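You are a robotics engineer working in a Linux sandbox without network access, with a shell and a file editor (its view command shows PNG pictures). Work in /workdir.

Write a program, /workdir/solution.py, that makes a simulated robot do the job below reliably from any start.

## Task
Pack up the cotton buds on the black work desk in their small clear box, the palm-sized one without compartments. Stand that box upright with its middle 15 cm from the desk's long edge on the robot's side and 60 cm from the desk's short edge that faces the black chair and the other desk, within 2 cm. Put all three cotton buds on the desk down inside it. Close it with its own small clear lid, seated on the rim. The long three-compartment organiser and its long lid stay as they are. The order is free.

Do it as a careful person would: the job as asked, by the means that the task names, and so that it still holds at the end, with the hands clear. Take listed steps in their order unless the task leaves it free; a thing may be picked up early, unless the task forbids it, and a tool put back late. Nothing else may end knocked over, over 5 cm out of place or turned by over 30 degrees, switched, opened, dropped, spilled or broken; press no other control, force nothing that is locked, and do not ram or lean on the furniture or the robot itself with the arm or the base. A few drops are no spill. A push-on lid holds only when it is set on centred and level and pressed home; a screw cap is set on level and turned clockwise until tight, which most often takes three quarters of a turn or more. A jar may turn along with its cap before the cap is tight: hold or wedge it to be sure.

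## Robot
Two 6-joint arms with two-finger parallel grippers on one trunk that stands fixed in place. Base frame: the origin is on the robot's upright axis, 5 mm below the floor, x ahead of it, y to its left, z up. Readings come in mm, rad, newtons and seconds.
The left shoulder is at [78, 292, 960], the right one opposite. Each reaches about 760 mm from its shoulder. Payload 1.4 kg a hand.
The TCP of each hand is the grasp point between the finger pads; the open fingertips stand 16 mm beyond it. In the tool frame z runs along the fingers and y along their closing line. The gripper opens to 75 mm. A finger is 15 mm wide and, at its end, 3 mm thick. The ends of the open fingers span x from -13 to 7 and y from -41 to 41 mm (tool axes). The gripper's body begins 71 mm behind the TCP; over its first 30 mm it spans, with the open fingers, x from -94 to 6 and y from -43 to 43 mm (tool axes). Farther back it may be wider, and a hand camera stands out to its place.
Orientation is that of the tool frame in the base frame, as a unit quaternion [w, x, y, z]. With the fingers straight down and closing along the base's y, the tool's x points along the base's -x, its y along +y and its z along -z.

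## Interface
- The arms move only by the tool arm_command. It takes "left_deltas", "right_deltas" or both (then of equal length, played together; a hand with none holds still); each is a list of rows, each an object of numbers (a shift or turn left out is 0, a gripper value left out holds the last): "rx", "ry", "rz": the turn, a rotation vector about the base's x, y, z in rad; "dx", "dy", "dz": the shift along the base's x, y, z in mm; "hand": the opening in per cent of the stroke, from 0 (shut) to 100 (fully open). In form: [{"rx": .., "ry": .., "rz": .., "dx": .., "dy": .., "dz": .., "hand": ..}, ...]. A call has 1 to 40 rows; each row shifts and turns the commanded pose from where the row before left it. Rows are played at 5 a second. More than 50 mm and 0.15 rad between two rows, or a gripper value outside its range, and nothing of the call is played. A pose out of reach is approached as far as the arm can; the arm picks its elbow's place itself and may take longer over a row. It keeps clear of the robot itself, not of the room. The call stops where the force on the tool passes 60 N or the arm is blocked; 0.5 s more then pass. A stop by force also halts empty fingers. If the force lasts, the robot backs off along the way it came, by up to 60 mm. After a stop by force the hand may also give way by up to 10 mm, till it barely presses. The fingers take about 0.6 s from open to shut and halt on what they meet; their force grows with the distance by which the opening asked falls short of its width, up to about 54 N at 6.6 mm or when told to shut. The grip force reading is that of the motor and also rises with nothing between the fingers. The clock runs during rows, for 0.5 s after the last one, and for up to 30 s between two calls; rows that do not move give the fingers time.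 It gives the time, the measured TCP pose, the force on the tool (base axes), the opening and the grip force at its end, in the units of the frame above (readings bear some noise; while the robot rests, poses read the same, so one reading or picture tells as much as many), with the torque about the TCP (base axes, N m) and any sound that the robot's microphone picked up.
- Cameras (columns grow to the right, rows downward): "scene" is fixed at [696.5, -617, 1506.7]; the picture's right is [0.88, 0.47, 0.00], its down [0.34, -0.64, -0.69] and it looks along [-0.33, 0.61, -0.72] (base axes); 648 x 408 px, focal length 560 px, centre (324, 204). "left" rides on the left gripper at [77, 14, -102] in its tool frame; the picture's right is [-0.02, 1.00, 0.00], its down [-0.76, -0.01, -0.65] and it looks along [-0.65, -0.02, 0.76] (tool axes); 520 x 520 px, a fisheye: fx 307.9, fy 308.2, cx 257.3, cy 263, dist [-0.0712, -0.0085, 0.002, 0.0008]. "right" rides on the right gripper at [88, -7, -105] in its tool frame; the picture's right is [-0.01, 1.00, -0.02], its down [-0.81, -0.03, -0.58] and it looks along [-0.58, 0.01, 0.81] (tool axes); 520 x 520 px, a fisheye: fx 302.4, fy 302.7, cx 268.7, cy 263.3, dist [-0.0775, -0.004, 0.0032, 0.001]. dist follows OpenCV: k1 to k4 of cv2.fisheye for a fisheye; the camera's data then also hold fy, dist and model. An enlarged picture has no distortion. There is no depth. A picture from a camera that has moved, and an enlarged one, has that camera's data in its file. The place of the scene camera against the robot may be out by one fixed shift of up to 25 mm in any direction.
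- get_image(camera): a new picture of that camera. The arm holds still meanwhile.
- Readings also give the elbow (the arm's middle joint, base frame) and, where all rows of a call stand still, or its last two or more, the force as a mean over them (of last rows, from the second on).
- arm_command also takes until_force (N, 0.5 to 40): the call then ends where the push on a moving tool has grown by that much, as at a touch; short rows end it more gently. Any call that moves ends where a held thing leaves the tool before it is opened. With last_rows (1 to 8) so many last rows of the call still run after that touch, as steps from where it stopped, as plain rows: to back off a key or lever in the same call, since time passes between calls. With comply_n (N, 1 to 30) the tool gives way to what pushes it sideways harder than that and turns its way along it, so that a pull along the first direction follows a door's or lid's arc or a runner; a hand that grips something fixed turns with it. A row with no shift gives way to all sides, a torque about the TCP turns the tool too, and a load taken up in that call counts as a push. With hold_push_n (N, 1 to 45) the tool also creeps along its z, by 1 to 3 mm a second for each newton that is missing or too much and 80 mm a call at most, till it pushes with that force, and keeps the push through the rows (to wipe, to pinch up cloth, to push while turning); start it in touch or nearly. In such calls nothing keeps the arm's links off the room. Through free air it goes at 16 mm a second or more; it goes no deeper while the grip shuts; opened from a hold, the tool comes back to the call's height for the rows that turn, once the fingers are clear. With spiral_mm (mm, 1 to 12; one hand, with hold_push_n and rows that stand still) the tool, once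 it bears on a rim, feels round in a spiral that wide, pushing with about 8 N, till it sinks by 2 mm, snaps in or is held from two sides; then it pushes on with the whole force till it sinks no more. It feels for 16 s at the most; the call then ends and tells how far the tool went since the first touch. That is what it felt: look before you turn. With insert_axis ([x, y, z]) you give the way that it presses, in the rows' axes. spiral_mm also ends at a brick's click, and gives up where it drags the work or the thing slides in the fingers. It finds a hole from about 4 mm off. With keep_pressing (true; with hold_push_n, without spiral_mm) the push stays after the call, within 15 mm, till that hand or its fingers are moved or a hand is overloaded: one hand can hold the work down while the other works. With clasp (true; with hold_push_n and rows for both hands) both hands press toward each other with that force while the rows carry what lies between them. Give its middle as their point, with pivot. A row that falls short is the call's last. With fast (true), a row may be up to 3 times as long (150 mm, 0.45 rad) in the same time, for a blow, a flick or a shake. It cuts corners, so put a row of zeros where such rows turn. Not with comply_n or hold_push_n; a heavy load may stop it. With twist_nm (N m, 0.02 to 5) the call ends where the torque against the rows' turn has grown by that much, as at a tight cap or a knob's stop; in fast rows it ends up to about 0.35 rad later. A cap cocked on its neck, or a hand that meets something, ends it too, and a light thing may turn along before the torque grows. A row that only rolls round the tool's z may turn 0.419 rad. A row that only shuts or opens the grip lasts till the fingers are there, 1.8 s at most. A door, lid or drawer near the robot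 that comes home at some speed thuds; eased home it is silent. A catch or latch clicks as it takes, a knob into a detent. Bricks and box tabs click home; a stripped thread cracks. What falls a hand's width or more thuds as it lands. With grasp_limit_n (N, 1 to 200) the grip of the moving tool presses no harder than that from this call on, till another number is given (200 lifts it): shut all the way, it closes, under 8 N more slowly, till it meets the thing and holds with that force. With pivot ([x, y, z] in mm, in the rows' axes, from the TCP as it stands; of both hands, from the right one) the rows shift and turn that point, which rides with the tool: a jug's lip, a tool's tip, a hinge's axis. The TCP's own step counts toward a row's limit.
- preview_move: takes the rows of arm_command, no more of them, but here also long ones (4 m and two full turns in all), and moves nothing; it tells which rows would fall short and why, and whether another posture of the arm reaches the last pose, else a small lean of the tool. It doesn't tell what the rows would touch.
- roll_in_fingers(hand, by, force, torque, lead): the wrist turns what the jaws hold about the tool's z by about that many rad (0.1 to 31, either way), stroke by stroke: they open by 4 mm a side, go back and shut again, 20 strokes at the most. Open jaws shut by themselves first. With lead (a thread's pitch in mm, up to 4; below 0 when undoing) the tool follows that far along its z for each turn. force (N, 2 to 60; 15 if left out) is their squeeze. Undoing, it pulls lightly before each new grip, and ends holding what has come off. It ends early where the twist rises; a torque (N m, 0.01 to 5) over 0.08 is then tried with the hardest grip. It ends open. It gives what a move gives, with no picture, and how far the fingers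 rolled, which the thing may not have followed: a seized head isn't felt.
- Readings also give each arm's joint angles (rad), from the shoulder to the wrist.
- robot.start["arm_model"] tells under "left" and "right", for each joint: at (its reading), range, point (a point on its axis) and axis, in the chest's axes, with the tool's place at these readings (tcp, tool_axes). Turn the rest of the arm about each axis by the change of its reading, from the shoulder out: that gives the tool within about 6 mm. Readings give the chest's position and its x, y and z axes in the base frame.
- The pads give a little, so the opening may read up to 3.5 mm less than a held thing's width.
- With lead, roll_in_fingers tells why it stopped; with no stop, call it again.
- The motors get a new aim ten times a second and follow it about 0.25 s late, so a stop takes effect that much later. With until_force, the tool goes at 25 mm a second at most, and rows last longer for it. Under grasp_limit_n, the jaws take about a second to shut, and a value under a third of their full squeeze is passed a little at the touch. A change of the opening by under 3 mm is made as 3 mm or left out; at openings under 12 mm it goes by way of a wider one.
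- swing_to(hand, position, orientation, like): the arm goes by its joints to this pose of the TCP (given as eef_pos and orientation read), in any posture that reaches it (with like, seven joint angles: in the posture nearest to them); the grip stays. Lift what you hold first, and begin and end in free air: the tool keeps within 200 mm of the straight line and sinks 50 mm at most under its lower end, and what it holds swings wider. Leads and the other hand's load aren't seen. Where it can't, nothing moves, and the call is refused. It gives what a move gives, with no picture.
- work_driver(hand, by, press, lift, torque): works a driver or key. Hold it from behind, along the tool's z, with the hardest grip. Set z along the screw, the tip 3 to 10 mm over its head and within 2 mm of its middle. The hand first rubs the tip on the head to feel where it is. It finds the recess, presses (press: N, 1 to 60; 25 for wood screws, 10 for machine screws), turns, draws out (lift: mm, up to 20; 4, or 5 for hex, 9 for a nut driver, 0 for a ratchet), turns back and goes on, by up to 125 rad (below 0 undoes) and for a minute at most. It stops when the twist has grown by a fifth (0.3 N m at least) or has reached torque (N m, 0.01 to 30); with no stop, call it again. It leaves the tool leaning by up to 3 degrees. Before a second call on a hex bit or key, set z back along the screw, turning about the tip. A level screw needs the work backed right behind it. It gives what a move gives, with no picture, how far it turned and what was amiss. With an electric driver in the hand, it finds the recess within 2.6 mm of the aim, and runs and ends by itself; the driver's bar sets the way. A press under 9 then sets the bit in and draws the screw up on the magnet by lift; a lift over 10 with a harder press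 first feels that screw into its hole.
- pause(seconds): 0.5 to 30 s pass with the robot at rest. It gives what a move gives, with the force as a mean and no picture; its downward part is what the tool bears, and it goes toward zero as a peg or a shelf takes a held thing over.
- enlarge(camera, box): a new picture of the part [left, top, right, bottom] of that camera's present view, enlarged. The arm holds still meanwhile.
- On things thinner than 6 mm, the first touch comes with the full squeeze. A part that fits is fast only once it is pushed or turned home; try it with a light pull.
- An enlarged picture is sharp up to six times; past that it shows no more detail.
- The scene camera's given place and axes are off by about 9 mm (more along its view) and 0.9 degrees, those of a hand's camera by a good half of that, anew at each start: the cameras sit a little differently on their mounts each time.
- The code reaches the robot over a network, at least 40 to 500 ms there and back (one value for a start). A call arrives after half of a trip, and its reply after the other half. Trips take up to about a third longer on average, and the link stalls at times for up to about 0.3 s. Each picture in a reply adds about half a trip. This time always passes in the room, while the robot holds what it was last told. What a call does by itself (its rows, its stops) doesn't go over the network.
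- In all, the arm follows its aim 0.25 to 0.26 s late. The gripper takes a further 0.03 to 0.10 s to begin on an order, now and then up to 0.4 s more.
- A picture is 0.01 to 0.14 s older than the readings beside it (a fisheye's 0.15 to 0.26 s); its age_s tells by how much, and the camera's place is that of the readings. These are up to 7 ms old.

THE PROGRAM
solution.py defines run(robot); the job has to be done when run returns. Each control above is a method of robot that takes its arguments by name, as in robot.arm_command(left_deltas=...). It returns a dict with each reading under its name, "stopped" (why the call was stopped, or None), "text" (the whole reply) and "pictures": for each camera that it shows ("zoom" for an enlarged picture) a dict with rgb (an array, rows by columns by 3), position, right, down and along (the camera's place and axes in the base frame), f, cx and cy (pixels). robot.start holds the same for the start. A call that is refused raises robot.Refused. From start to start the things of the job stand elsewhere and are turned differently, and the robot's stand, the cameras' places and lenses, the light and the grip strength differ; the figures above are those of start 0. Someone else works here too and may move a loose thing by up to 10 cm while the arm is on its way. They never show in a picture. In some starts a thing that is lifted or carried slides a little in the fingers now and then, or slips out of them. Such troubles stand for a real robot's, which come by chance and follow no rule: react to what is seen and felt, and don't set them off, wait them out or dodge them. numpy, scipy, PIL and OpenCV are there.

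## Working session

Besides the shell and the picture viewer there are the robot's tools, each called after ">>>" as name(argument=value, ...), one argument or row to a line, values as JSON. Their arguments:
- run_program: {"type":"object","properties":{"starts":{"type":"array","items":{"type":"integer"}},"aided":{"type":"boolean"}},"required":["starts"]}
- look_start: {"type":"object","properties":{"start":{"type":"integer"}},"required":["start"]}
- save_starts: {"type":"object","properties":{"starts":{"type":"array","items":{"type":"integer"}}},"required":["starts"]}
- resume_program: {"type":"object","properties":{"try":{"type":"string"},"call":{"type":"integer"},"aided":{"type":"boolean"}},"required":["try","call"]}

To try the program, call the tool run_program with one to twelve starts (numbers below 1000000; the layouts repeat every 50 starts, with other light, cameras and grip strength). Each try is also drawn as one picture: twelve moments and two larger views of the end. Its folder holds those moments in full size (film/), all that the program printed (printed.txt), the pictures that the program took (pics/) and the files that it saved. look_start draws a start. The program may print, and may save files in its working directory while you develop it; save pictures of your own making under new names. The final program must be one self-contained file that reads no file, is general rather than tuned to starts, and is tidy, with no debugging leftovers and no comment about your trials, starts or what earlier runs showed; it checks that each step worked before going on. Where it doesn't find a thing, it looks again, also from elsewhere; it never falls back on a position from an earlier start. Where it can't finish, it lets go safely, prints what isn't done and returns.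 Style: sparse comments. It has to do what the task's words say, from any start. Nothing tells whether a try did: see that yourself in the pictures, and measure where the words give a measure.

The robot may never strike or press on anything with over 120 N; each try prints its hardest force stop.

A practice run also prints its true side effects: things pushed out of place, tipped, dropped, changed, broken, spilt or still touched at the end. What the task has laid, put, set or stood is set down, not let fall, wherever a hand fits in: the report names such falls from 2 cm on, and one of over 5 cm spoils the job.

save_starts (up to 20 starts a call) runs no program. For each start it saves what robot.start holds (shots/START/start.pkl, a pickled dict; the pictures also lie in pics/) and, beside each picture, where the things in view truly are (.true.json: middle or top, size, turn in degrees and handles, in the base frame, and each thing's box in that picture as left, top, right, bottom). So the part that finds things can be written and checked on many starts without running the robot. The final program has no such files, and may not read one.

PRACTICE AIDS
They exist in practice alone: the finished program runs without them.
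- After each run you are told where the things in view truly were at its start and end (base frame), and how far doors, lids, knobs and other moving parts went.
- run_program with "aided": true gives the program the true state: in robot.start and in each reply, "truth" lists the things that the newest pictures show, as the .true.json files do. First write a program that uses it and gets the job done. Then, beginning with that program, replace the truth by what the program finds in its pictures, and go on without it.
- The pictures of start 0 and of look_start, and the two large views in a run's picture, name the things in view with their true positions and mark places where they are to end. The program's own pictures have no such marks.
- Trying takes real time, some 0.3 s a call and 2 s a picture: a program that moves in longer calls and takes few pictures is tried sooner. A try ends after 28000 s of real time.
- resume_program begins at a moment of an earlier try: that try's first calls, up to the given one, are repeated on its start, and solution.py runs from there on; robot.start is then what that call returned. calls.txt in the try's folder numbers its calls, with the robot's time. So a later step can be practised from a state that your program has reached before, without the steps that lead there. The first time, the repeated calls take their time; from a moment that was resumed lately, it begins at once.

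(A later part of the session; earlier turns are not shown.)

```bash
cd /workdir; cat dev/world.py
```

```text
from arm import *  #dev


WORK_ZONE = np.array([(240., -480.), (800., 520.)])
LOOKOUTS = [(450, -250), (450, 0), (450, 250), (620, -150), (620, 100), (600, 330)]
ROLLS = (0., 1.4, -1.4)
GOAL = (150., 600., 0.)
FLOOR, SEATED = 4., 15.


class World:
    """What is known about the desk and the things on it, and how to look for them."""

    def __init__(self, robot):
        self.belief = Belief()
        self.belief.set('desk', 750., [15])
        self.belief.set('corner', (330, -550, 0), (100, 200, 0.1))
        self.arms = self.left, self.right = [Arm(robot, self.belief, name) for name in ('left', 'right')]
        self.scene = Scene(robot, self.belief)
        self.studied, self.buds, self.packed = [], [], []
        self.lid_lifted, self.lid_rest = False, np.eye(4)

    @property
    def desk(self):
        return self.belief['desk'][0]

    @property
    def lid_raised(self):
        return self.lid_rest[2, 3] > 0

    def place(self, name):
        x, y, yaw = self.belief[name]
        return flat(x, y, self.desk, yaw) @ (self.lid_rest if name == 'lid' else np.eye(4))

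    def assume(self, shell, T, doubt=30.):
        self.belief.set(shell.name, (*T[:2, 3], yaw_of(T)), (doubt, doubt, doubt / 60))

    def nearest(self, P):
        return min(self.arms, key=lambda arm: arm.distance(P))

    def move(self, arm, T, opening=None, within=None):
        """Moves an empty hand clear over all things, with the other arm out of the way."""
        (self.left if arm is self.right else self.right).park()
        far = np.linalg.norm(T[:2, 3] - arm.pose[:2, 3]) > 200
        arm.go(T, self.desk + (130 if far else 65), opening, within)

    def peer(self, P, distance, roll=0., arm=None):
        """Brings a hand camera over P and returns its arm, or None if that is out of reach."""
        arm = arm or self.nearest(P)
        T = arm.vantage(np.array([P[0], P[1], self.desk]), distance, roll)
        if T is None:
            return None
        self.move(arm, T, STROKE)
        return arm

    def overview(self):
        """The fixed camera, with the arms out of its view and its pose corrected by the open box."""
        for arm in self.arms:
            arm.park()
        if self.studied and not self.lid_lifted:
            self.sight(self.scene, BOX, 55)
        return self.scene

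    def lookouts(self, near=None):
        """Yields one camera after another, each set to see a part of the desk."""
        for roll in ROLLS[:2] if near is not None else ():
            if arm := self.peer(near, 320, roll):
                yield arm
        yield self.overview()
        for roll, P in product(ROLLS, np.array(LOOKOUTS)):
            if arm := self.peer(P, 330, roll):
                yield arm

    def chart(self, camera, z, step):
        view = camera.look()
        radius = 1000 if camera is self.scene else 330
        return Map(view, z, *np.clip([view.eye[:2] - radius, view.eye[:2] + radius], *WORK_ZONE), step)

    def take_in(self, camera, shell, view, T, info, score):
        """Corrects the belief with the pose T that was fitted in the view, unless the two disagree."""
        floor = np.diag(np.square([.25, .25, .4, .005, .005, .003])) * max(1, 1 + 30 * (0.7 - score)) ** 2
        root = np.linalg.cholesky(inv(inv(info + 1e-6 * np.eye(6)) + floor)).T
        back = inv(T) @ view.T
        return self.belief.update(camera.states + [shell.name, 'desk'],
                                  lambda: root @ untwist(back @ inv(camera.eye()) @ self.place(shell.name)), 5)

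    def sight(self, camera, shell, reach=15., unknown=False):
        """Looks for the shell within reach (mm) of its believed place and corrects the belief."""
        T = self.place(shell.name)
        view = camera.look(apply(T, shell.points), reach + 6)
        if view is None:
            return False
        heights = (0, SEATED + 1) if shell is LID and self.lid_lifted else (0,)
        fits = [recognise(view, shell, flat(*T[:2, 3], self.desk + h, yaw_of(T)), reach) for h in heights]
        if not any(fits):
            dbg('see', camera.name, shell.name, 'NOT')
            return False
        S, info, score = max(filter(None, fits), key=lambda fit: fit[2] + 0.15 * (12 < fit[0][2, 3] - self.desk < 22))
        rest = inv(flat(*S[:2, 3], self.desk, yaw_of(S))) @ S
        raised = len(heights) > 1 and rest[2, 3] > 6
        dbg('see', camera.name, shell.name, score, (S - T)[:2, 3], untwist(rest)[2:5] * (1, 57, 57))
        if shell is LID and is_speckled(view, S):
            return False
        if (unknown or len(heights) > 1) and not raised and not tells_apart(view, shell, S, score):
            return False
        if shell is LID:
            self.lid_rest = rest if raised else np.eye(4)
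        if raised or S[:2, 0] @ T[:2, 0] < 0 or not self.take_in(camera, shell, view, S, info, score):
            dbg('   moved', self.belief.misfit)
            self.assume(shell, S)
            if not raised and not self.take_in(camera, shell, view, S, info, score):
                self.assume(shell, T)
                return False
        dbg('   misfit', self.belief.misfit, 'err', err(self, shell))
        return True

    def inspect(self, shell, distance, reach, arm=None, unknown=False):
        """Tries to sight the shell from several sides; returns the arm that looked at it, or None."""
        P = self.place(shell.name)[:3, 3]
        arm = arm or self.nearest(P)
        if any(self.peer(P, distance, roll, arm) and self.sight(arm, shell, reach, unknown) for roll in ROLLS):
            return arm
        # On shiny ground the flat lid may show only from the fixed camera's side.
        return arm if shell is LID and self.sight(self.overview(), shell, reach, True) else None

    def find(self, shell):
        """Searches the desk for the shell till a closer look confirms it."""
        near = self.place(shell.name)[:3, 3] if shell.name in self.belief else None
        refuted = []
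        for camera in self.lookouts(near):
            for score, T in match_shell(self.chart(camera, self.desk, 2.5), shell, 4):
                dbg('cand', camera.name, shell.name, score, T[:2, 3], np.degrees(yaw_of(T)))
                if score > 0.5 and sum(np.linalg.norm(T[:2, 3] - P) < 35 for P in refuted) < 2:
                    self.assume(shell, T, 50)
                    if self.inspect(shell, 280, 55, unknown=True):
                        return
                    refuted.append(T[:2, 3])
        raise GiveUp(f'the {shell.name} was not found')

    def locate(self, shell, arm=None):
        """Takes a close look at the shell, after a search if it is gone. Returns the arm that looks at it."""
        if seer := self.inspect(shell, 190, 22, arm):
            return seer
        self.find(shell)
        if seer := self.inspect(shell, 190, 22) or self.inspect(shell, 280, 22):
            return seer
        raise Setback(f'the {shell.name} was lost from sight')

    def study(self, arm, shell):
        """Sees the shell from several sides, which also calibrates the arm."""
        views = zip((0., 1.2, -1.2, 0.), (260, 200, 200, 170), (50, 30, 30, 15))
        return sum(bool(self.peer(self.place(shell.name)[:3, 3], distance, roll, arm)) and self.sight(arm, shell, reach)
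                   for roll, distance, reach in views) >= 2

    def sight_edge(self, arm, view, axis, P, reach):
        """Takes in the desk's long (axis 0) or short (1) edge, if it shows within reach of where it is expected."""
        m = Map(view, self.desk, P[:2] - 120 - reach, P[:2] + 120 + reach, 2.)
        local = apply(inv(self.place('corner')), m.P)
        allowed = abs(local[..., axis]) < reach
        if axis:
            allowed &= abs(local[..., 0] - 120) < 110
        points = find_edge(m, axis, allowed)
        if points is None:
            dbg('no edge', axis)
            return False
        rays = (points - view.eye) @ view.T[:3, :3]

        def residual():
            eye = inv(self.place('corner')) @ arm.eye()
            d = rays @ eye[:3, :3].T
            return (eye[axis, 3] - d[:, axis] * eye[2, 3] / d[:, 2]) / 2
        ok = self.belief.update(arm.states + ['corner', 'desk'], residual, 5)
        dbg('edge', axis, ok, self.belief.misfit, 'goal err', err(self, None))
        return ok

    def measure_desk(self):
        """Finds the desk's corner on the chair's side, then its edges abreast of the goal."""
        arm = self.right
        for y, roll in product((-470, -580, -360), ROLLS):
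            P = np.array([380., y])
            if self.peer(P, 330, roll, arm):
                view = arm.look()
                if self.sight_edge(arm, view, 0, P, 130) and self.sight_edge(arm, view, 1, P, 200):
                    break
        else:
            raise GiveUp("the desk's corner was not found")
        for axis, spot in ((1, (GOAL[0], 0, 0)), (0, (0, GOAL[1] - 100, 0))):
            P = apply(self.place('corner'), spot)
            if not any(self.peer(P, 220, roll, arm) and self.sight_edge(arm, arm.look(), axis, P, 50) for roll in ROLLS):
                raise GiveUp("the desk's edges could not be measured")

    @property
    def goal(self):
        return apply(self.place('corner'), GOAL)

    def sight_bud(self, camera, T, reach):
        """Pose of the loose bud within reach (mm) of T, or None."""
        T = flat(*T[:2, 3], self.desk + 2, yaw_of(T))
        view = camera.look(apply(T, BUD_ENDS), reach + 22)
        if view is None:
            return None
        m = Map(view, T[2, 3], T[:2, 3] - 60 - reach, T[:2, 3] + 60 + reach, 1.5)
        guesses = sorted((S for _, S in match_buds(m, 3)), key=lambda S: np.linalg.norm(S - T))
        for S in guesses + [T]:
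            fit_bud.dbg = ''
            S, score = fit_bud(view, S)
            dbg('bud', camera.name, score, fit_bud.dbg, buderr(apply(S, BUD_ENDS)))
            if score > 0.3 and BOX.gap(self.place('box'), [S[:3, 3]]) > 0:
                return S
        return None

    def find_buds(self, count, near=None):
        """Searches till that many buds are known to lie outside the box."""
        def is_new(T):
            return all(np.linalg.norm((T - B)[:2, 3]) > (30 if abs(T[:2, 0] @ B[:2, 0]) > 0.95 else 12) for B in self.buds)
        for camera in self.lookouts(near):
            for score, T in match_buds(self.chart(camera, self.desk + 2, 1.5)):
                if score > 0.25 and is_new(T) and BOX.gap(self.place('box'), [T[:3, 3]]) > 0:
                    dbg('budcand', score, T[:2, 3])
                    T = self.sight_bud(camera, T, 8)
                    if T is not None and is_new(T):
                        self.buds.append(T)
                    if len(self.buds) >= count:
                        return

    def look_inside(self, arm):
        box = self.place('box')
        return [inv(box) @ T for T in buds_within(arm.look(apply(box, BOX.points), 4), shifted(box, (FLOOR + 2) * UP))]

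    def count_packed(self, arm=None):
        """Looks into the box and notes the buds that lie down in it. Returns those that stick out."""
        arm = self.locate(BOX, arm)
        buds = self.look_inside(arm)
        for roll in ROLLS[1:]:
            if len(buds) < len(self.packed) and self.peer(self.place('box')[:3, 3], 190, roll, arm) and self.sight(arm, BOX):
                buds = max(buds, self.look_inside(arm), key=len)
        inside = [np.all(abs(apply(T, BUD_ENDS)[:, :2]) < BOX.size[:2] / 2 - 0.5) for T in buds]
        self.packed = [self.place('box') @ T for T, ok in zip(buds, inside) if ok]
        dbg('PACKED', inside, [untwist(T)[[0, 1, 5]] for T in buds]); show('cotton bud', 'cotton bud box')
        return [self.place('box') @ T for T, ok in zip(buds, inside) if not ok]

    def lie_of_lid(self, arm):
        """Whether the lid lies level on its seat, and the ends and long sides toward which it slopes down."""
        seen = [self.place('lid') for roll in ROLLS
                if self.peer(self.place('lid')[:3, 3], 190, roll, arm) and self.sight(arm, LID, 6) and self.lid_raised]
        if len(seen) < 2:
            raise Setback('the lid was lost from sight')
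        normal, middle = np.median(seen, axis=0)[:3, 2:].T
        slope = np.median([np.ptp(apply(T, LID.footprint)[:, 2]) for T in seen])
        self.assume(LID, frame(seen[-1][:3, :3], middle), 3)
        ground = flat(*middle[:2], self.desk, yaw_of(seen[-1]))
        self.lid_rest = inv(ground) @ frame(rot(np.cross(UP, normal)) @ ground[:3, :3], middle)
        dbg('LIE', slope, self.lid_rest[2, 3], normal * 57)
        ends, sides = ([d for d in (axis, -axis) if d @ normal > 0.03] for axis in ground[:3, :2].T)
        return slope < 2.6 and self.lid_rest[2, 3] < SEATED + 3.5 and not ends + sides, ends, sides
```

```bash
cd /workdir; cat dev/job.py
```

```text
from world import *  #dev


SLOTS = (10., -10., 0.)
PRESS = 45.
FAR_EDGE, TIPPED = np.array([43., 0., -19.]), 1.02


def over(T, height, pitch):
    """Tool pose with the fingertips that high over the thing at T, closing across it, leaning toward its x."""
    R = T[:3, :3] @ rot((0, -pitch, 0)) @ DOWN
    return frame(R, apply(T, (-4, 0, height)) - R @ TIP)


def best_place(places, cost):
    place = min(places, key=cost, default=None)
    if place is None:
        raise GiveUp('there is no free place within reach')
    return place


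class Job(World):
    def __init__(self, robot):
        super().__init__(robot)
        self.held = self.lost_at = self.worker = self.brought_to = None
        self.blind_spots, self.pressed = [], False
        self.misses = self.remedies = 0

    def persist(self, step, tries):
        """Repeats the step till it reports its aim as reached."""
        trouble = 'it took too many tries'
        for _ in range(tries):
            try:
                self.put_back()
                if step():
                    return
            except Setback as setback:
                trouble = setback
                dbg('SETBACK', setback)
        raise GiveUp(trouble)

    def survey(self):
        for arm in self.arms:
            for turn in (0, 0.3, -0.3):
                arm.go(frame(rot(UP * turn) @ rot((0, -1.1, 0)) @ DOWN, (480, arm.side * 330, 1100)), 950)
                if arm.calibrate():
                    break
            arm.park()
        self.find(BOX)
        self.acquaint(self.nearest(self.place('box')[:3, 3]))
        self.measure_desk()
        self.find(LID)
        return True

    def acquaint(self, arm):
        if arm not in self.studied:
            if not self.study(arm, BOX):
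                self.find(BOX)
                raise Setback('the box was moved')
            self.studied.append(arm)

    def spots(self):
        corner = self.place('corner')
        return [corner @ flat(x, y, 0, 0) for x in range(70, 215, 20) for y in range(200, 900, 20)]

    def pitch_for(self, arm, *places, pitches=(0.1, 0.2, 0.3)):
        """The least lean with which the arm can hold a box or lid at all the places, or None."""
        return next((p for p in pitches if all(arm.reaches(over(arm.facing(T), 30, p)) for T in places)), None)

    def crowding(self, shell, start, end):
        """Cost of the other things' nearness to the shell's straight way and to its end."""
        other = LID if shell is BOX else BOX
        points = np.vstack([apply(self.place(other.name), other.footprint)]
                           + [apply(T, np.linspace(*BUD_ENDS, 5)) for T in self.buds])
        gaps = np.array([shell.gap(T, points) for T in straight(start, end, 15)])
        return 15 * max(0, 45 - gaps[-1]) + 8 * np.maximum(0, 12 - gaps).sum()

    def drag(self, P, to):
        """Slides the thing whose top is at P till that point is over to, pressing with the shut fingertips."""
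        to = np.r_[to[:2], P[2]]
        for tilt, roll, arm in product(np.arange(0.1, 0.75, 0.1), ROLLS, self.arms):
            R = arm.leaning(P, tilt, roll)
            start, end = (frame(R, Q - R @ TIP) for Q in (P, to))
            if arm.reaches(start) and arm.reaches(end):
                break
        else:
            raise GiveUp('a thing lies out of reach')
        dbg('DRAG', arm.name, tilt, roll, P[:2], to[:2])
        self.move(arm, shifted(start, 10 * UP), 0, within=2)
        arm.shift(-24 * UP, 3)
        end = arm.as_read(end)
        arm.play(straight(arm.aim, shifted(end, -14 * UP), 8))
        for _ in range(8):
            miss = (end - arm.reading)[:3, 3] * (1, 1, 0)
            dbg('   miss', miss, arm.force)
            if np.linalg.norm(miss) < 3:
                break
            arm.shift(miss, 4)
        arm.shift((arm.reading - arm.aim)[:3, 3] * (1, 1, 0), 6)
        arm.lift(25)
        show()

    def fetch(self, shell, arm):
        """Drags the shell toward a free place where the arm can grasp it."""
        T = self.place(shell.name)
        ends = [flat(*S[:3, 3], yaw_of(T)) for S in self.spots() if 330 < arm.distance(S[:3, 3]) < 480]
        end = best_place(ends, lambda S: np.linalg.norm(S - T) + self.crowding(shell, T, S))
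        P, way = T[:3, 3] + FLOOR * UP, (end - T)[:3, 3]
        if shell is LID:
            # The fingertips creep over the lid as they pull it, and would flip it at its edge.
            behind = np.clip(660 - arm.distance(P), -14, 14)
            way *= min(1, 2.6 * (24 + behind) / np.linalg.norm(way))
            P = T[:3, 3] + LID.size[2] * UP - behind * unit(way)
        self.drag(P, P + way)
        self.assume(shell, shifted(T, 0.9 * way))

    def close_on(self, arm, width, force):
        """Shuts the fingers on a thing that wide; where they drag on the desk, the hand eases off."""
        self.held = arm, arm.pose, min(arm.width, STROKE)
        for _ in range(3):
            with suppress(Setback):
                arm.grip(0, force)
            if arm.width < width + 2:
                break
            dbg('EASE', arm.width)
            arm.shift(5 * UP)

    def let_go(self, arm, opening):
        arm.grip(opening)
        self.held = None
        arm.lift(35)

    def put_back(self):
        """Sets what a hand may still hold down where it was taken up."""
        if self.held:
            arm, origin, opening = self.held
            arm.lift(max(0, origin[2, 3] + 32 - arm.pose[2, 3]))
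            arm.go(shifted(origin, 6 * UP), origin[2, 3] + 40)
            arm.shift(-6 * UP, 2)
            self.let_go(arm, opening)

    def confirm(self, arm, shell):
        """Takes a last look from close by. Where that failed before though the shell was there, it needn't succeed."""
        P = self.place(shell.name)[:3, 3]
        if not self.sight(arm, shell) and all(np.linalg.norm(P - Q) > 8 for Q in self.blind_spots):
            self.blind_spots.append(P)
            raise Setback(f'the {shell.name} was moved')

    def take(self, shell, arm, pitch):
        """Grasps the shell across its width and returns its pose in the tool's frame."""
        on_box = shell is LID and self.lid_raised
        self.move(arm, over(arm.facing(self.place(shell.name)), 45, pitch), STROKE)
        if not on_box:
            self.confirm(arm, shell)
        T = arm.facing(self.place(shell.name))
        arm.go(over(T, shell.size[2] + 6, pitch), within=1.2)
        arm.shift(-(shell.size[2] + (6 if on_box else 8)) * UP, 2)
        if (left := apply(inv(T) @ arm.pose, TIP)[2]) > 4 and arm.force[2] < 7:
            dbg('   lower', left)
            arm.shift(-min(left, 9) * UP, 2)
        self.close_on(arm, shell.size[1], 12)
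        dbg('TAKE', shell.name, arm.name, pitch, arm.width, untwist(inv(T) @ arm.pose)[:3], arm.force)
        if abs(arm.width - shell.size[1] + 1) > 3:
            self.let_go(arm, STROKE)
            raise Setback(f'the fingers missed the {shell.name}')
        return inv(arm.pose) @ T

    def bring_box(self, *users):
        """Carries the box to a free place that is handy for these arms, and within the first one's reach."""
        def cost(start, end):
            stretch = max(380, *(user.distance(end[:3, 3]) for user in users))
            return stretch + 0.3 * np.linalg.norm(end[:3, 3] - self.goal) + self.crowding(BOX, start, end)
        self.locate(BOX)
        T = self.place('box')
        arm = users[0] if self.pitch_for(users[0], T) else self.nearest(T[:3, 3])
        if not self.pitch_for(arm, T):
            self.fetch(BOX, arm)
        else:
            self.acquaint(arm)
            spots = sorted((S for S in self.spots() if np.linalg.norm(S - T) > 15), key=lambda S: cost(S, S))
            spots = islice((S for S in spots if self.pitch_for(arm, T, S) and self.pitch_for(users[0], S)), 25)
            end = best_place(spots, lambda S: cost(T, S))
            dbg('BRING', arm.name, users[0].name, T[:2, 3], end[:2, 3])
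            grasp = self.take(BOX, arm, self.pitch_for(arm, T, end))
            tool = shifted(arm.facing(end), 6 * UP) @ inv(grasp)
            try:
                arm.lift(12)
                arm.go(tool, step=20)
                arm.shift(-14 * UP, 2)
            finally:
                self.assume(BOX, arm.pose @ grasp)
            self.let_go(arm, STROKE)
        show()
        self.locate(BOX)

    def bud_grasp(self, arm, bud):
        """The bud's pose as the fingers will take it and their pitch, as upright as the reach allows, or None."""
        options = product(np.arange(0.15, 0.6, 0.1), (0, .15, -.15, .3, -.3), (0, .2, -.2), (0, np.pi))
        for pitch, side, slack, end in sorted(options, key=lambda o: o[0] + 2 * abs(o[1]) + 2 * abs(o[2])):
            T = arm.facing(bud) @ flat(0, 0, 0, end + slack) @ frame(rot((side, 0, 0)))
            if arm.reaches(over(T, 15, pitch)) and arm.reaches(over(arm.facing(self.place('box')), 30, pitch)):
                return T, pitch
        return None

    def pick_bud(self, arm, bud):
        """Grasps and lifts the bud; returns its pose in the tool's frame."""
        plan = self.bud_grasp(arm, bud)
        if plan is None or self.misses and arm.distance(bud[:3, 3]) > 560:
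            P, inward = bud[:3, 3] - 2 * UP, arm.near_side(bud) * bud[:3, 1]
            self.misses = 0
            self.drag(P - 14 * inward, P + 60 * inward)
            raise Setback('a bud lay out of reach')
        T, pitch = plan
        depth = 12 + 12 * pitch + 20 * abs(T[2, 1]) + 3 * (self.misses % 3)
        self.misses += 1
        opening = 13 if BOX.gap(self.place('box'), [bud[:3, 3]]) < 22 else 22
        dbg('PICK', arm.name, pitch, np.degrees(untwist(inv(arm.facing(bud)) @ T)[3:]))
        self.move(arm, shifted(over(T, -2, pitch), 35 * UP), opening)
        seen = self.sight_bud(arm, bud, 20)
        if seen is not None:
            if abs(seen[:2, 0] @ bud[:2, 0]) < 0.99:
                raise Setback('a bud was moved')
            T = frame(T[:3, :3], seen[:3, 3])
        self.move(arm, shifted(over(T, -2, pitch), 8 * UP), within=1.5)
        arm.shift(-depth * UP, 2)
        dbg('   down', untwist(inv(over(T, -2, pitch)) @ arm.pose)[:3], arm.force)
        self.close_on(arm, 4, 16)
        arm.lift(22)
        dbg('   width', arm.width); show('cotton bud')
        return self.centre_bud(arm, inv(over(np.eye(4), -2, pitch)))

    def centre_bud(self, arm, grasp):
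        """Corrects the grasp by where the held bud's near end is seen."""
        T = arm.pose @ grasp
        offset = bud_offset(arm.look(apply(T, [(-50, 0, 0), (-10, 0, 0)]), 10), T)
        dbg('   end', offset)
        if offset is None or offset < -4 and arm.width < 0.3:
            raise Setback('the bud is not in the fingers')
        return grasp @ flat(offset, 0, 0, 0)

    def approach_box(self, arm, grasp, ahead, aside, height):
        """Brings the held thing beside the box and returns the box's pose as seen from there."""
        box = arm.facing(self.place('box'))
        arm.go(box @ flat(ahead, aside * arm.near_side(box), height, 0) @ inv(grasp))
        self.confirm(arm, BOX)
        return arm.facing(self.place('box'))

    def lay_bud(self, arm, grasp):
        taken = apply(inv(arm.facing(self.place('box'))), np.reshape([T[:3, 3] for T in self.packed], (-1, 3)))[:, 1]
        slot = max(SLOTS, key=lambda y: abs(taken - y).min(initial=99))
        T = self.approach_box(arm, grasp, 0, 55, 22) @ flat(-1.5, slot, 26, 0)
        grasp = self.centre_bud(arm, grasp)
        arm.go(T @ inv(grasp), arm.pose[2, 3] + 26, within=1.2)
        arm.shift(-24 * UP, 3)
        dbg('   in', untwist(inv(T) @ arm.pose @ grasp)[:3], arm.force)
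        if (arm.pose @ grasp)[2, 3] > self.desk + 15:
            raise Setback('the bud did not go into the box')
        self.packed.append(T)
        self.let_go(arm, 13)

    def fill_box(self):
        """Puts one more bud in; true once all three are seen to lie in the box."""
        sticking_out = self.count_packed(self.worker)
        if len(self.packed) == 3:
            return True
        if not sticking_out and len(self.buds) < 3 - len(self.packed):
            self.find_buds(3 - len(self.packed), self.lost_at)
        buds = sticking_out or self.buds
        if not buds:
            raise GiveUp('a bud was not found')
        box = self.place('box')
        pairs = [(arm, k) for k, bud in enumerate(buds) for arm in self.arms
                 if arm.distance(bud[:3, 3]) < 500 or arm is self.nearest(bud[:3, 3])]
        arm, k = min(pairs, key=lambda p: p[0].distance(buds[p[1]][:3, 3]) + 999 * (not self.pitch_for(p[0], box)))
        if not self.pitch_for(arm, box):
            self.worker = None
            self.bring_box(arm, *self.arms)
            return False
        self.acquaint(arm)
        bud = buds.pop(k)
        self.worker, self.lost_at = arm, bud[:3, 3]
        if not sticking_out:
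            bud = self.inspect_bud(arm, bud)
        grasp = self.pick_bud(arm, bud)
        try:
            self.lay_bud(arm, grasp)
        finally:
            self.lost_at = arm.pose[:3, 3]
        self.misses = 0
        return False

    def inspect_bud(self, arm, bud):
        for roll in ROLLS:
            if self.peer(bud[:3, 3], 220, roll, arm) and (seen := self.sight_bud(arm, bud, 35)) is not None:
                return seen
        if (seen := self.sight_bud(self.overview(), bud, 35)) is None:
            raise Setback('a bud was moved')
        return seen

    def centre_lid(self, arm, grasp):
        """Corrects the grasp by how the lid is seen to sit between the fingers."""
        view, spread = arm.look(apply(grasp, LID.points), 12, arm.eye_mount), (6, 1, 5, .01, .06, .01)
        starts = [fit_shell(view, LID, grasp @ flat(x, 0, -2, 0), spread)[0] for x in (-7, 0, 7)]
        seen, _, score = max((fit_shell(view, LID, T, spread) for T in starts), key=lambda fit: fit[2])
        dbg('HELD', score, untwist(inv(grasp) @ seen) * (1, 1, 1, 57, 57, 57))
        if arm.width < LID.size[1] - 5:
            raise Setback('the lid is not in the fingers')
        return seen if score > 0.3 else grasp

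    def lay_lid(self, arm):
        """Lays the lid on the rim, a little toward the arm, so that two sides of its skirt drop past the walls."""
        grasp = self.take(LID, arm, self.pitch_for(arm, self.place('lid'), self.place('box')) or 0.35)
        self.lid_lifted, self.worker = True, arm
        arm.lift(max(12, self.desk + 26 - (arm.pose @ grasp)[2, 3]))
        box = self.approach_box(arm, grasp, 15, 84, 30)
        grasp = self.centre_lid(arm, grasp)
        arm.go(box @ flat(-3.5, 3.5 * arm.near_side(box), 24, 0) @ inv(grasp), arm.pose[2, 3] + 16, within=1.2)
        arm.shift(-5 * UP, 2)
        self.assume(LID, arm.pose @ grasp)
        dbg('ON', untwist(inv(box) @ arm.pose @ grasp) * (1, 1, 1, 57, 57, 57), arm.force)
        self.let_go(arm, STROKE)
        rel(self, 'FREE')
        self.remedies = 0
        self.nudge_lid(arm.near_side(box) * box[:3, 1])

    def nudge_lid(self, side):
        """Pushes the lid from that side till its skirt bears on the wall, which centres it.
        The push is brisk, so that the light box stays behind for that long."""
        lid = self.place('lid')
        P = np.r_[lid[:2, 3], self.desk + 11] + side * (LID.size[:2] @ abs(side @ lid[:3, :2]) / 2 + 70)
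        self.pressed = False
        for arm, pitch in product(sorted(self.arms, key=lambda arm: arm is not self.worker), np.arange(0.1, 0.65, 0.1)):
            across = arm.facing(flat(*P, np.arctan2(side[0], -side[1])))
            R = rot(0.25 * np.cross(UP, side)) @ over(across, 0, pitch)[:3, :3]
            start = frame(R, P - R @ TIP)
            if arm.reaches(start) and arm.reaches(shifted(start, -110 * side)):
                self.move(arm, start, 0, within=2.5)
                self.assume(LID, shifted(lid, -42 * side))
                arm.play([shifted(arm.aim, -way * side) for way in (55, 110, 110)], fast=True)
                dbg('   pushed', arm.name, pitch, apply(arm.pose, TIP)[2] - self.desk)
                arm.shift(22 * side + 8 * UP, 5)
                arm.shift(40 * UP)
                rel(self, 'NUDGE')
                return
        dbg('NUDGE unreachable')

    def free_lid(self, arm):
        """Frees a lid that is wedged toward the arm: tips the box by it onto its far edge and leans on it."""
        def tipped(T, angle):
            return T @ frame(rot((0, angle, 0)), FAR_EDGE) @ frame(p=-FAR_EDGE) @ inv(grasp)
        grasp = self.take(LID, arm, 0.7)
        arm.grip(0, 25)
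        lid = arm.pose @ grasp
        ends = [shifted(frame(lid[:3, :3], S[:3, 3]), 20 * UP, turn * UP)
                for S in self.spots() for turn in np.arange(-1.2, 1.3, 0.4)]
        ends.sort(key=lambda T: np.linalg.norm(difference(T, lid) * (1, 1, 1, 0, 0, 70)))
        end = next((T for T in ends if arm.reaches(tipped(T, 0)) and arm.reaches(tipped(T, TIPPED))), None)
        if end is not None:
            dbg('TIP', difference(end, lid))
            arm.play(straight(arm.aim, arm.as_read(end @ inv(grasp)), 8))
            self.assume(LID, arm.pose @ grasp)
            arm.aim = arm.reading
            way = [tipped(arm.aim @ grasp, angle) for angle in np.linspace(0, TIPPED, 18)]
            arm.play(way + way[-1:])
            state(self, 'TIPPED', arm)  #dbg
            start = arm.pose
            for _ in range(9):
                if (arm.pose - start)[:3, 3] @ end[:3, 0] < 7 and arm.force[2] < 35:
                    way += arm.strained(1.3 * end[:3, 0] - 5 * UP, 2)
                    arm.play(way[-2:] + way[-1:])
                    state(self, 'PUSHED', arm)  #dbg
            arm.play(way[::-1])
        self.let_go(arm, STROKE)
        rel(self, 'FREED')

    def press_lid(self, arm):
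        lid = arm.facing(self.place('lid'))
        T = flat(*lid[:2, 3], self.desk, yaw_of(lid))
        self.move(arm, over(T, 38, self.pitch_for(arm, T) or 0.45), 30, within=2)
        arm.shift(-18 * UP, 4)
        way = [arm.aim] + arm.strained(-PRESS * UP)
        self.pressed = True
        with suppress(Setback):
            arm.play(way + way[-1:] * 2 + way[::-1])
        dbg('PRESS', untwist(inv(T) @ arm.pose)[:3], arm.force)
        arm.lift(25)
        rel(self, 'PRESSED')

    def cover_box(self):
        """Takes the next step toward getting the lid off the desk and onto the box."""
        arm = self.nearest(self.place('lid')[:3, 3])
        self.locate(BOX)
        box = self.place('box')
        if not self.pitch_for(arm, box):
            self.bring_box(arm)
        elif arm.distance(box[:3, 3]) > 440 and self.brought_to is not arm:
            self.bring_box(arm)
            self.brought_to = arm
        elif arm not in self.studied:
            self.acquaint(arm)
        elif self.lid_raised or not self.pitch_for(arm, self.place('lid'), box):
            self.fetch(LID, arm)
        else:
            self.lay_lid(arm)

    def close_box(self):
        """Takes the next step toward a closed box; true once the lid is pressed home and seen to be seated."""
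        arm = self.locate(LID, self.worker if self.lid_lifted else None)
        if self.lid_rest[2, 3] < SEATED - 3:
            self.cover_box()
            return False
        self.assume(BOX, self.place('lid'), 5)
        if not self.pitch_for(arm, self.place('box')):
            self.fetch(LID, arm)
            return False
        seated, low_ends, low_sides = self.lie_of_lid(arm)
        if seated and self.pressed:
            return True
        self.remedies += 1
        wedged = not low_sides and any(end @ arm.facing(self.place('lid'))[:3, 0] < 0 for end in low_ends)
        if not seated and (self.remedies % 3 == 0 or not low_ends + low_sides):
            self.lay_lid(arm)
        elif low_ends and low_sides:
            self.nudge_lid(*(low_sides if self.remedies % 3 == 1 else low_ends))
        else:
            if wedged and self.remedies > 3 and self.remedies % 3 == 1:
                self.free_lid(arm)
            elif not seated:
                self.nudge_lid(*low_ends, *low_sides)
            self.press_lid(self.locate(LID, arm))
        return False

    def place_box(self):
        """Slides the closed box toward its goal; true once it is seen to stand there."""
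        self.locate(LID)
        if self.lid_rest[2, 3] < SEATED - 3:
            self.persist(self.close_box, 24)
        P = self.place('lid')[:3, 3]
        dbg('GOAL', P - self.goal, err(self, None))
        if np.linalg.norm((P - self.goal)[:2]) < 6:
            return True
        self.drag(P + LID.size[2] * UP, self.goal)
        self.assume(LID, frame(self.place('lid')[:3, :3], self.goal))
        return False

    def retire(self):
        for step in (self.put_back, self.left.park, self.right.park):
            for _ in range(3):
                with suppress(Setback):
                    step()


def run(robot):
    job = Job(robot)
    steps = [(job.survey, 4, 'finding the box, its lid and its place'), (job.fill_box, 16, 'putting the buds in'),
             (job.close_box, 24, 'closing the box'), (job.place_box, 6, 'standing the box at its place')]
    try:
        while steps:
            job.persist(*steps[0][:2])
            steps.pop(0)
    except Exception as reason:
        import traceback; dbg(traceback.format_exc())  #dbg
        print(f'Stopped, as {reason}. Not done:', '; '.join(name for *_, name in steps))
    finally:
        job.retire()
    verdict(job)  #dbg
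```

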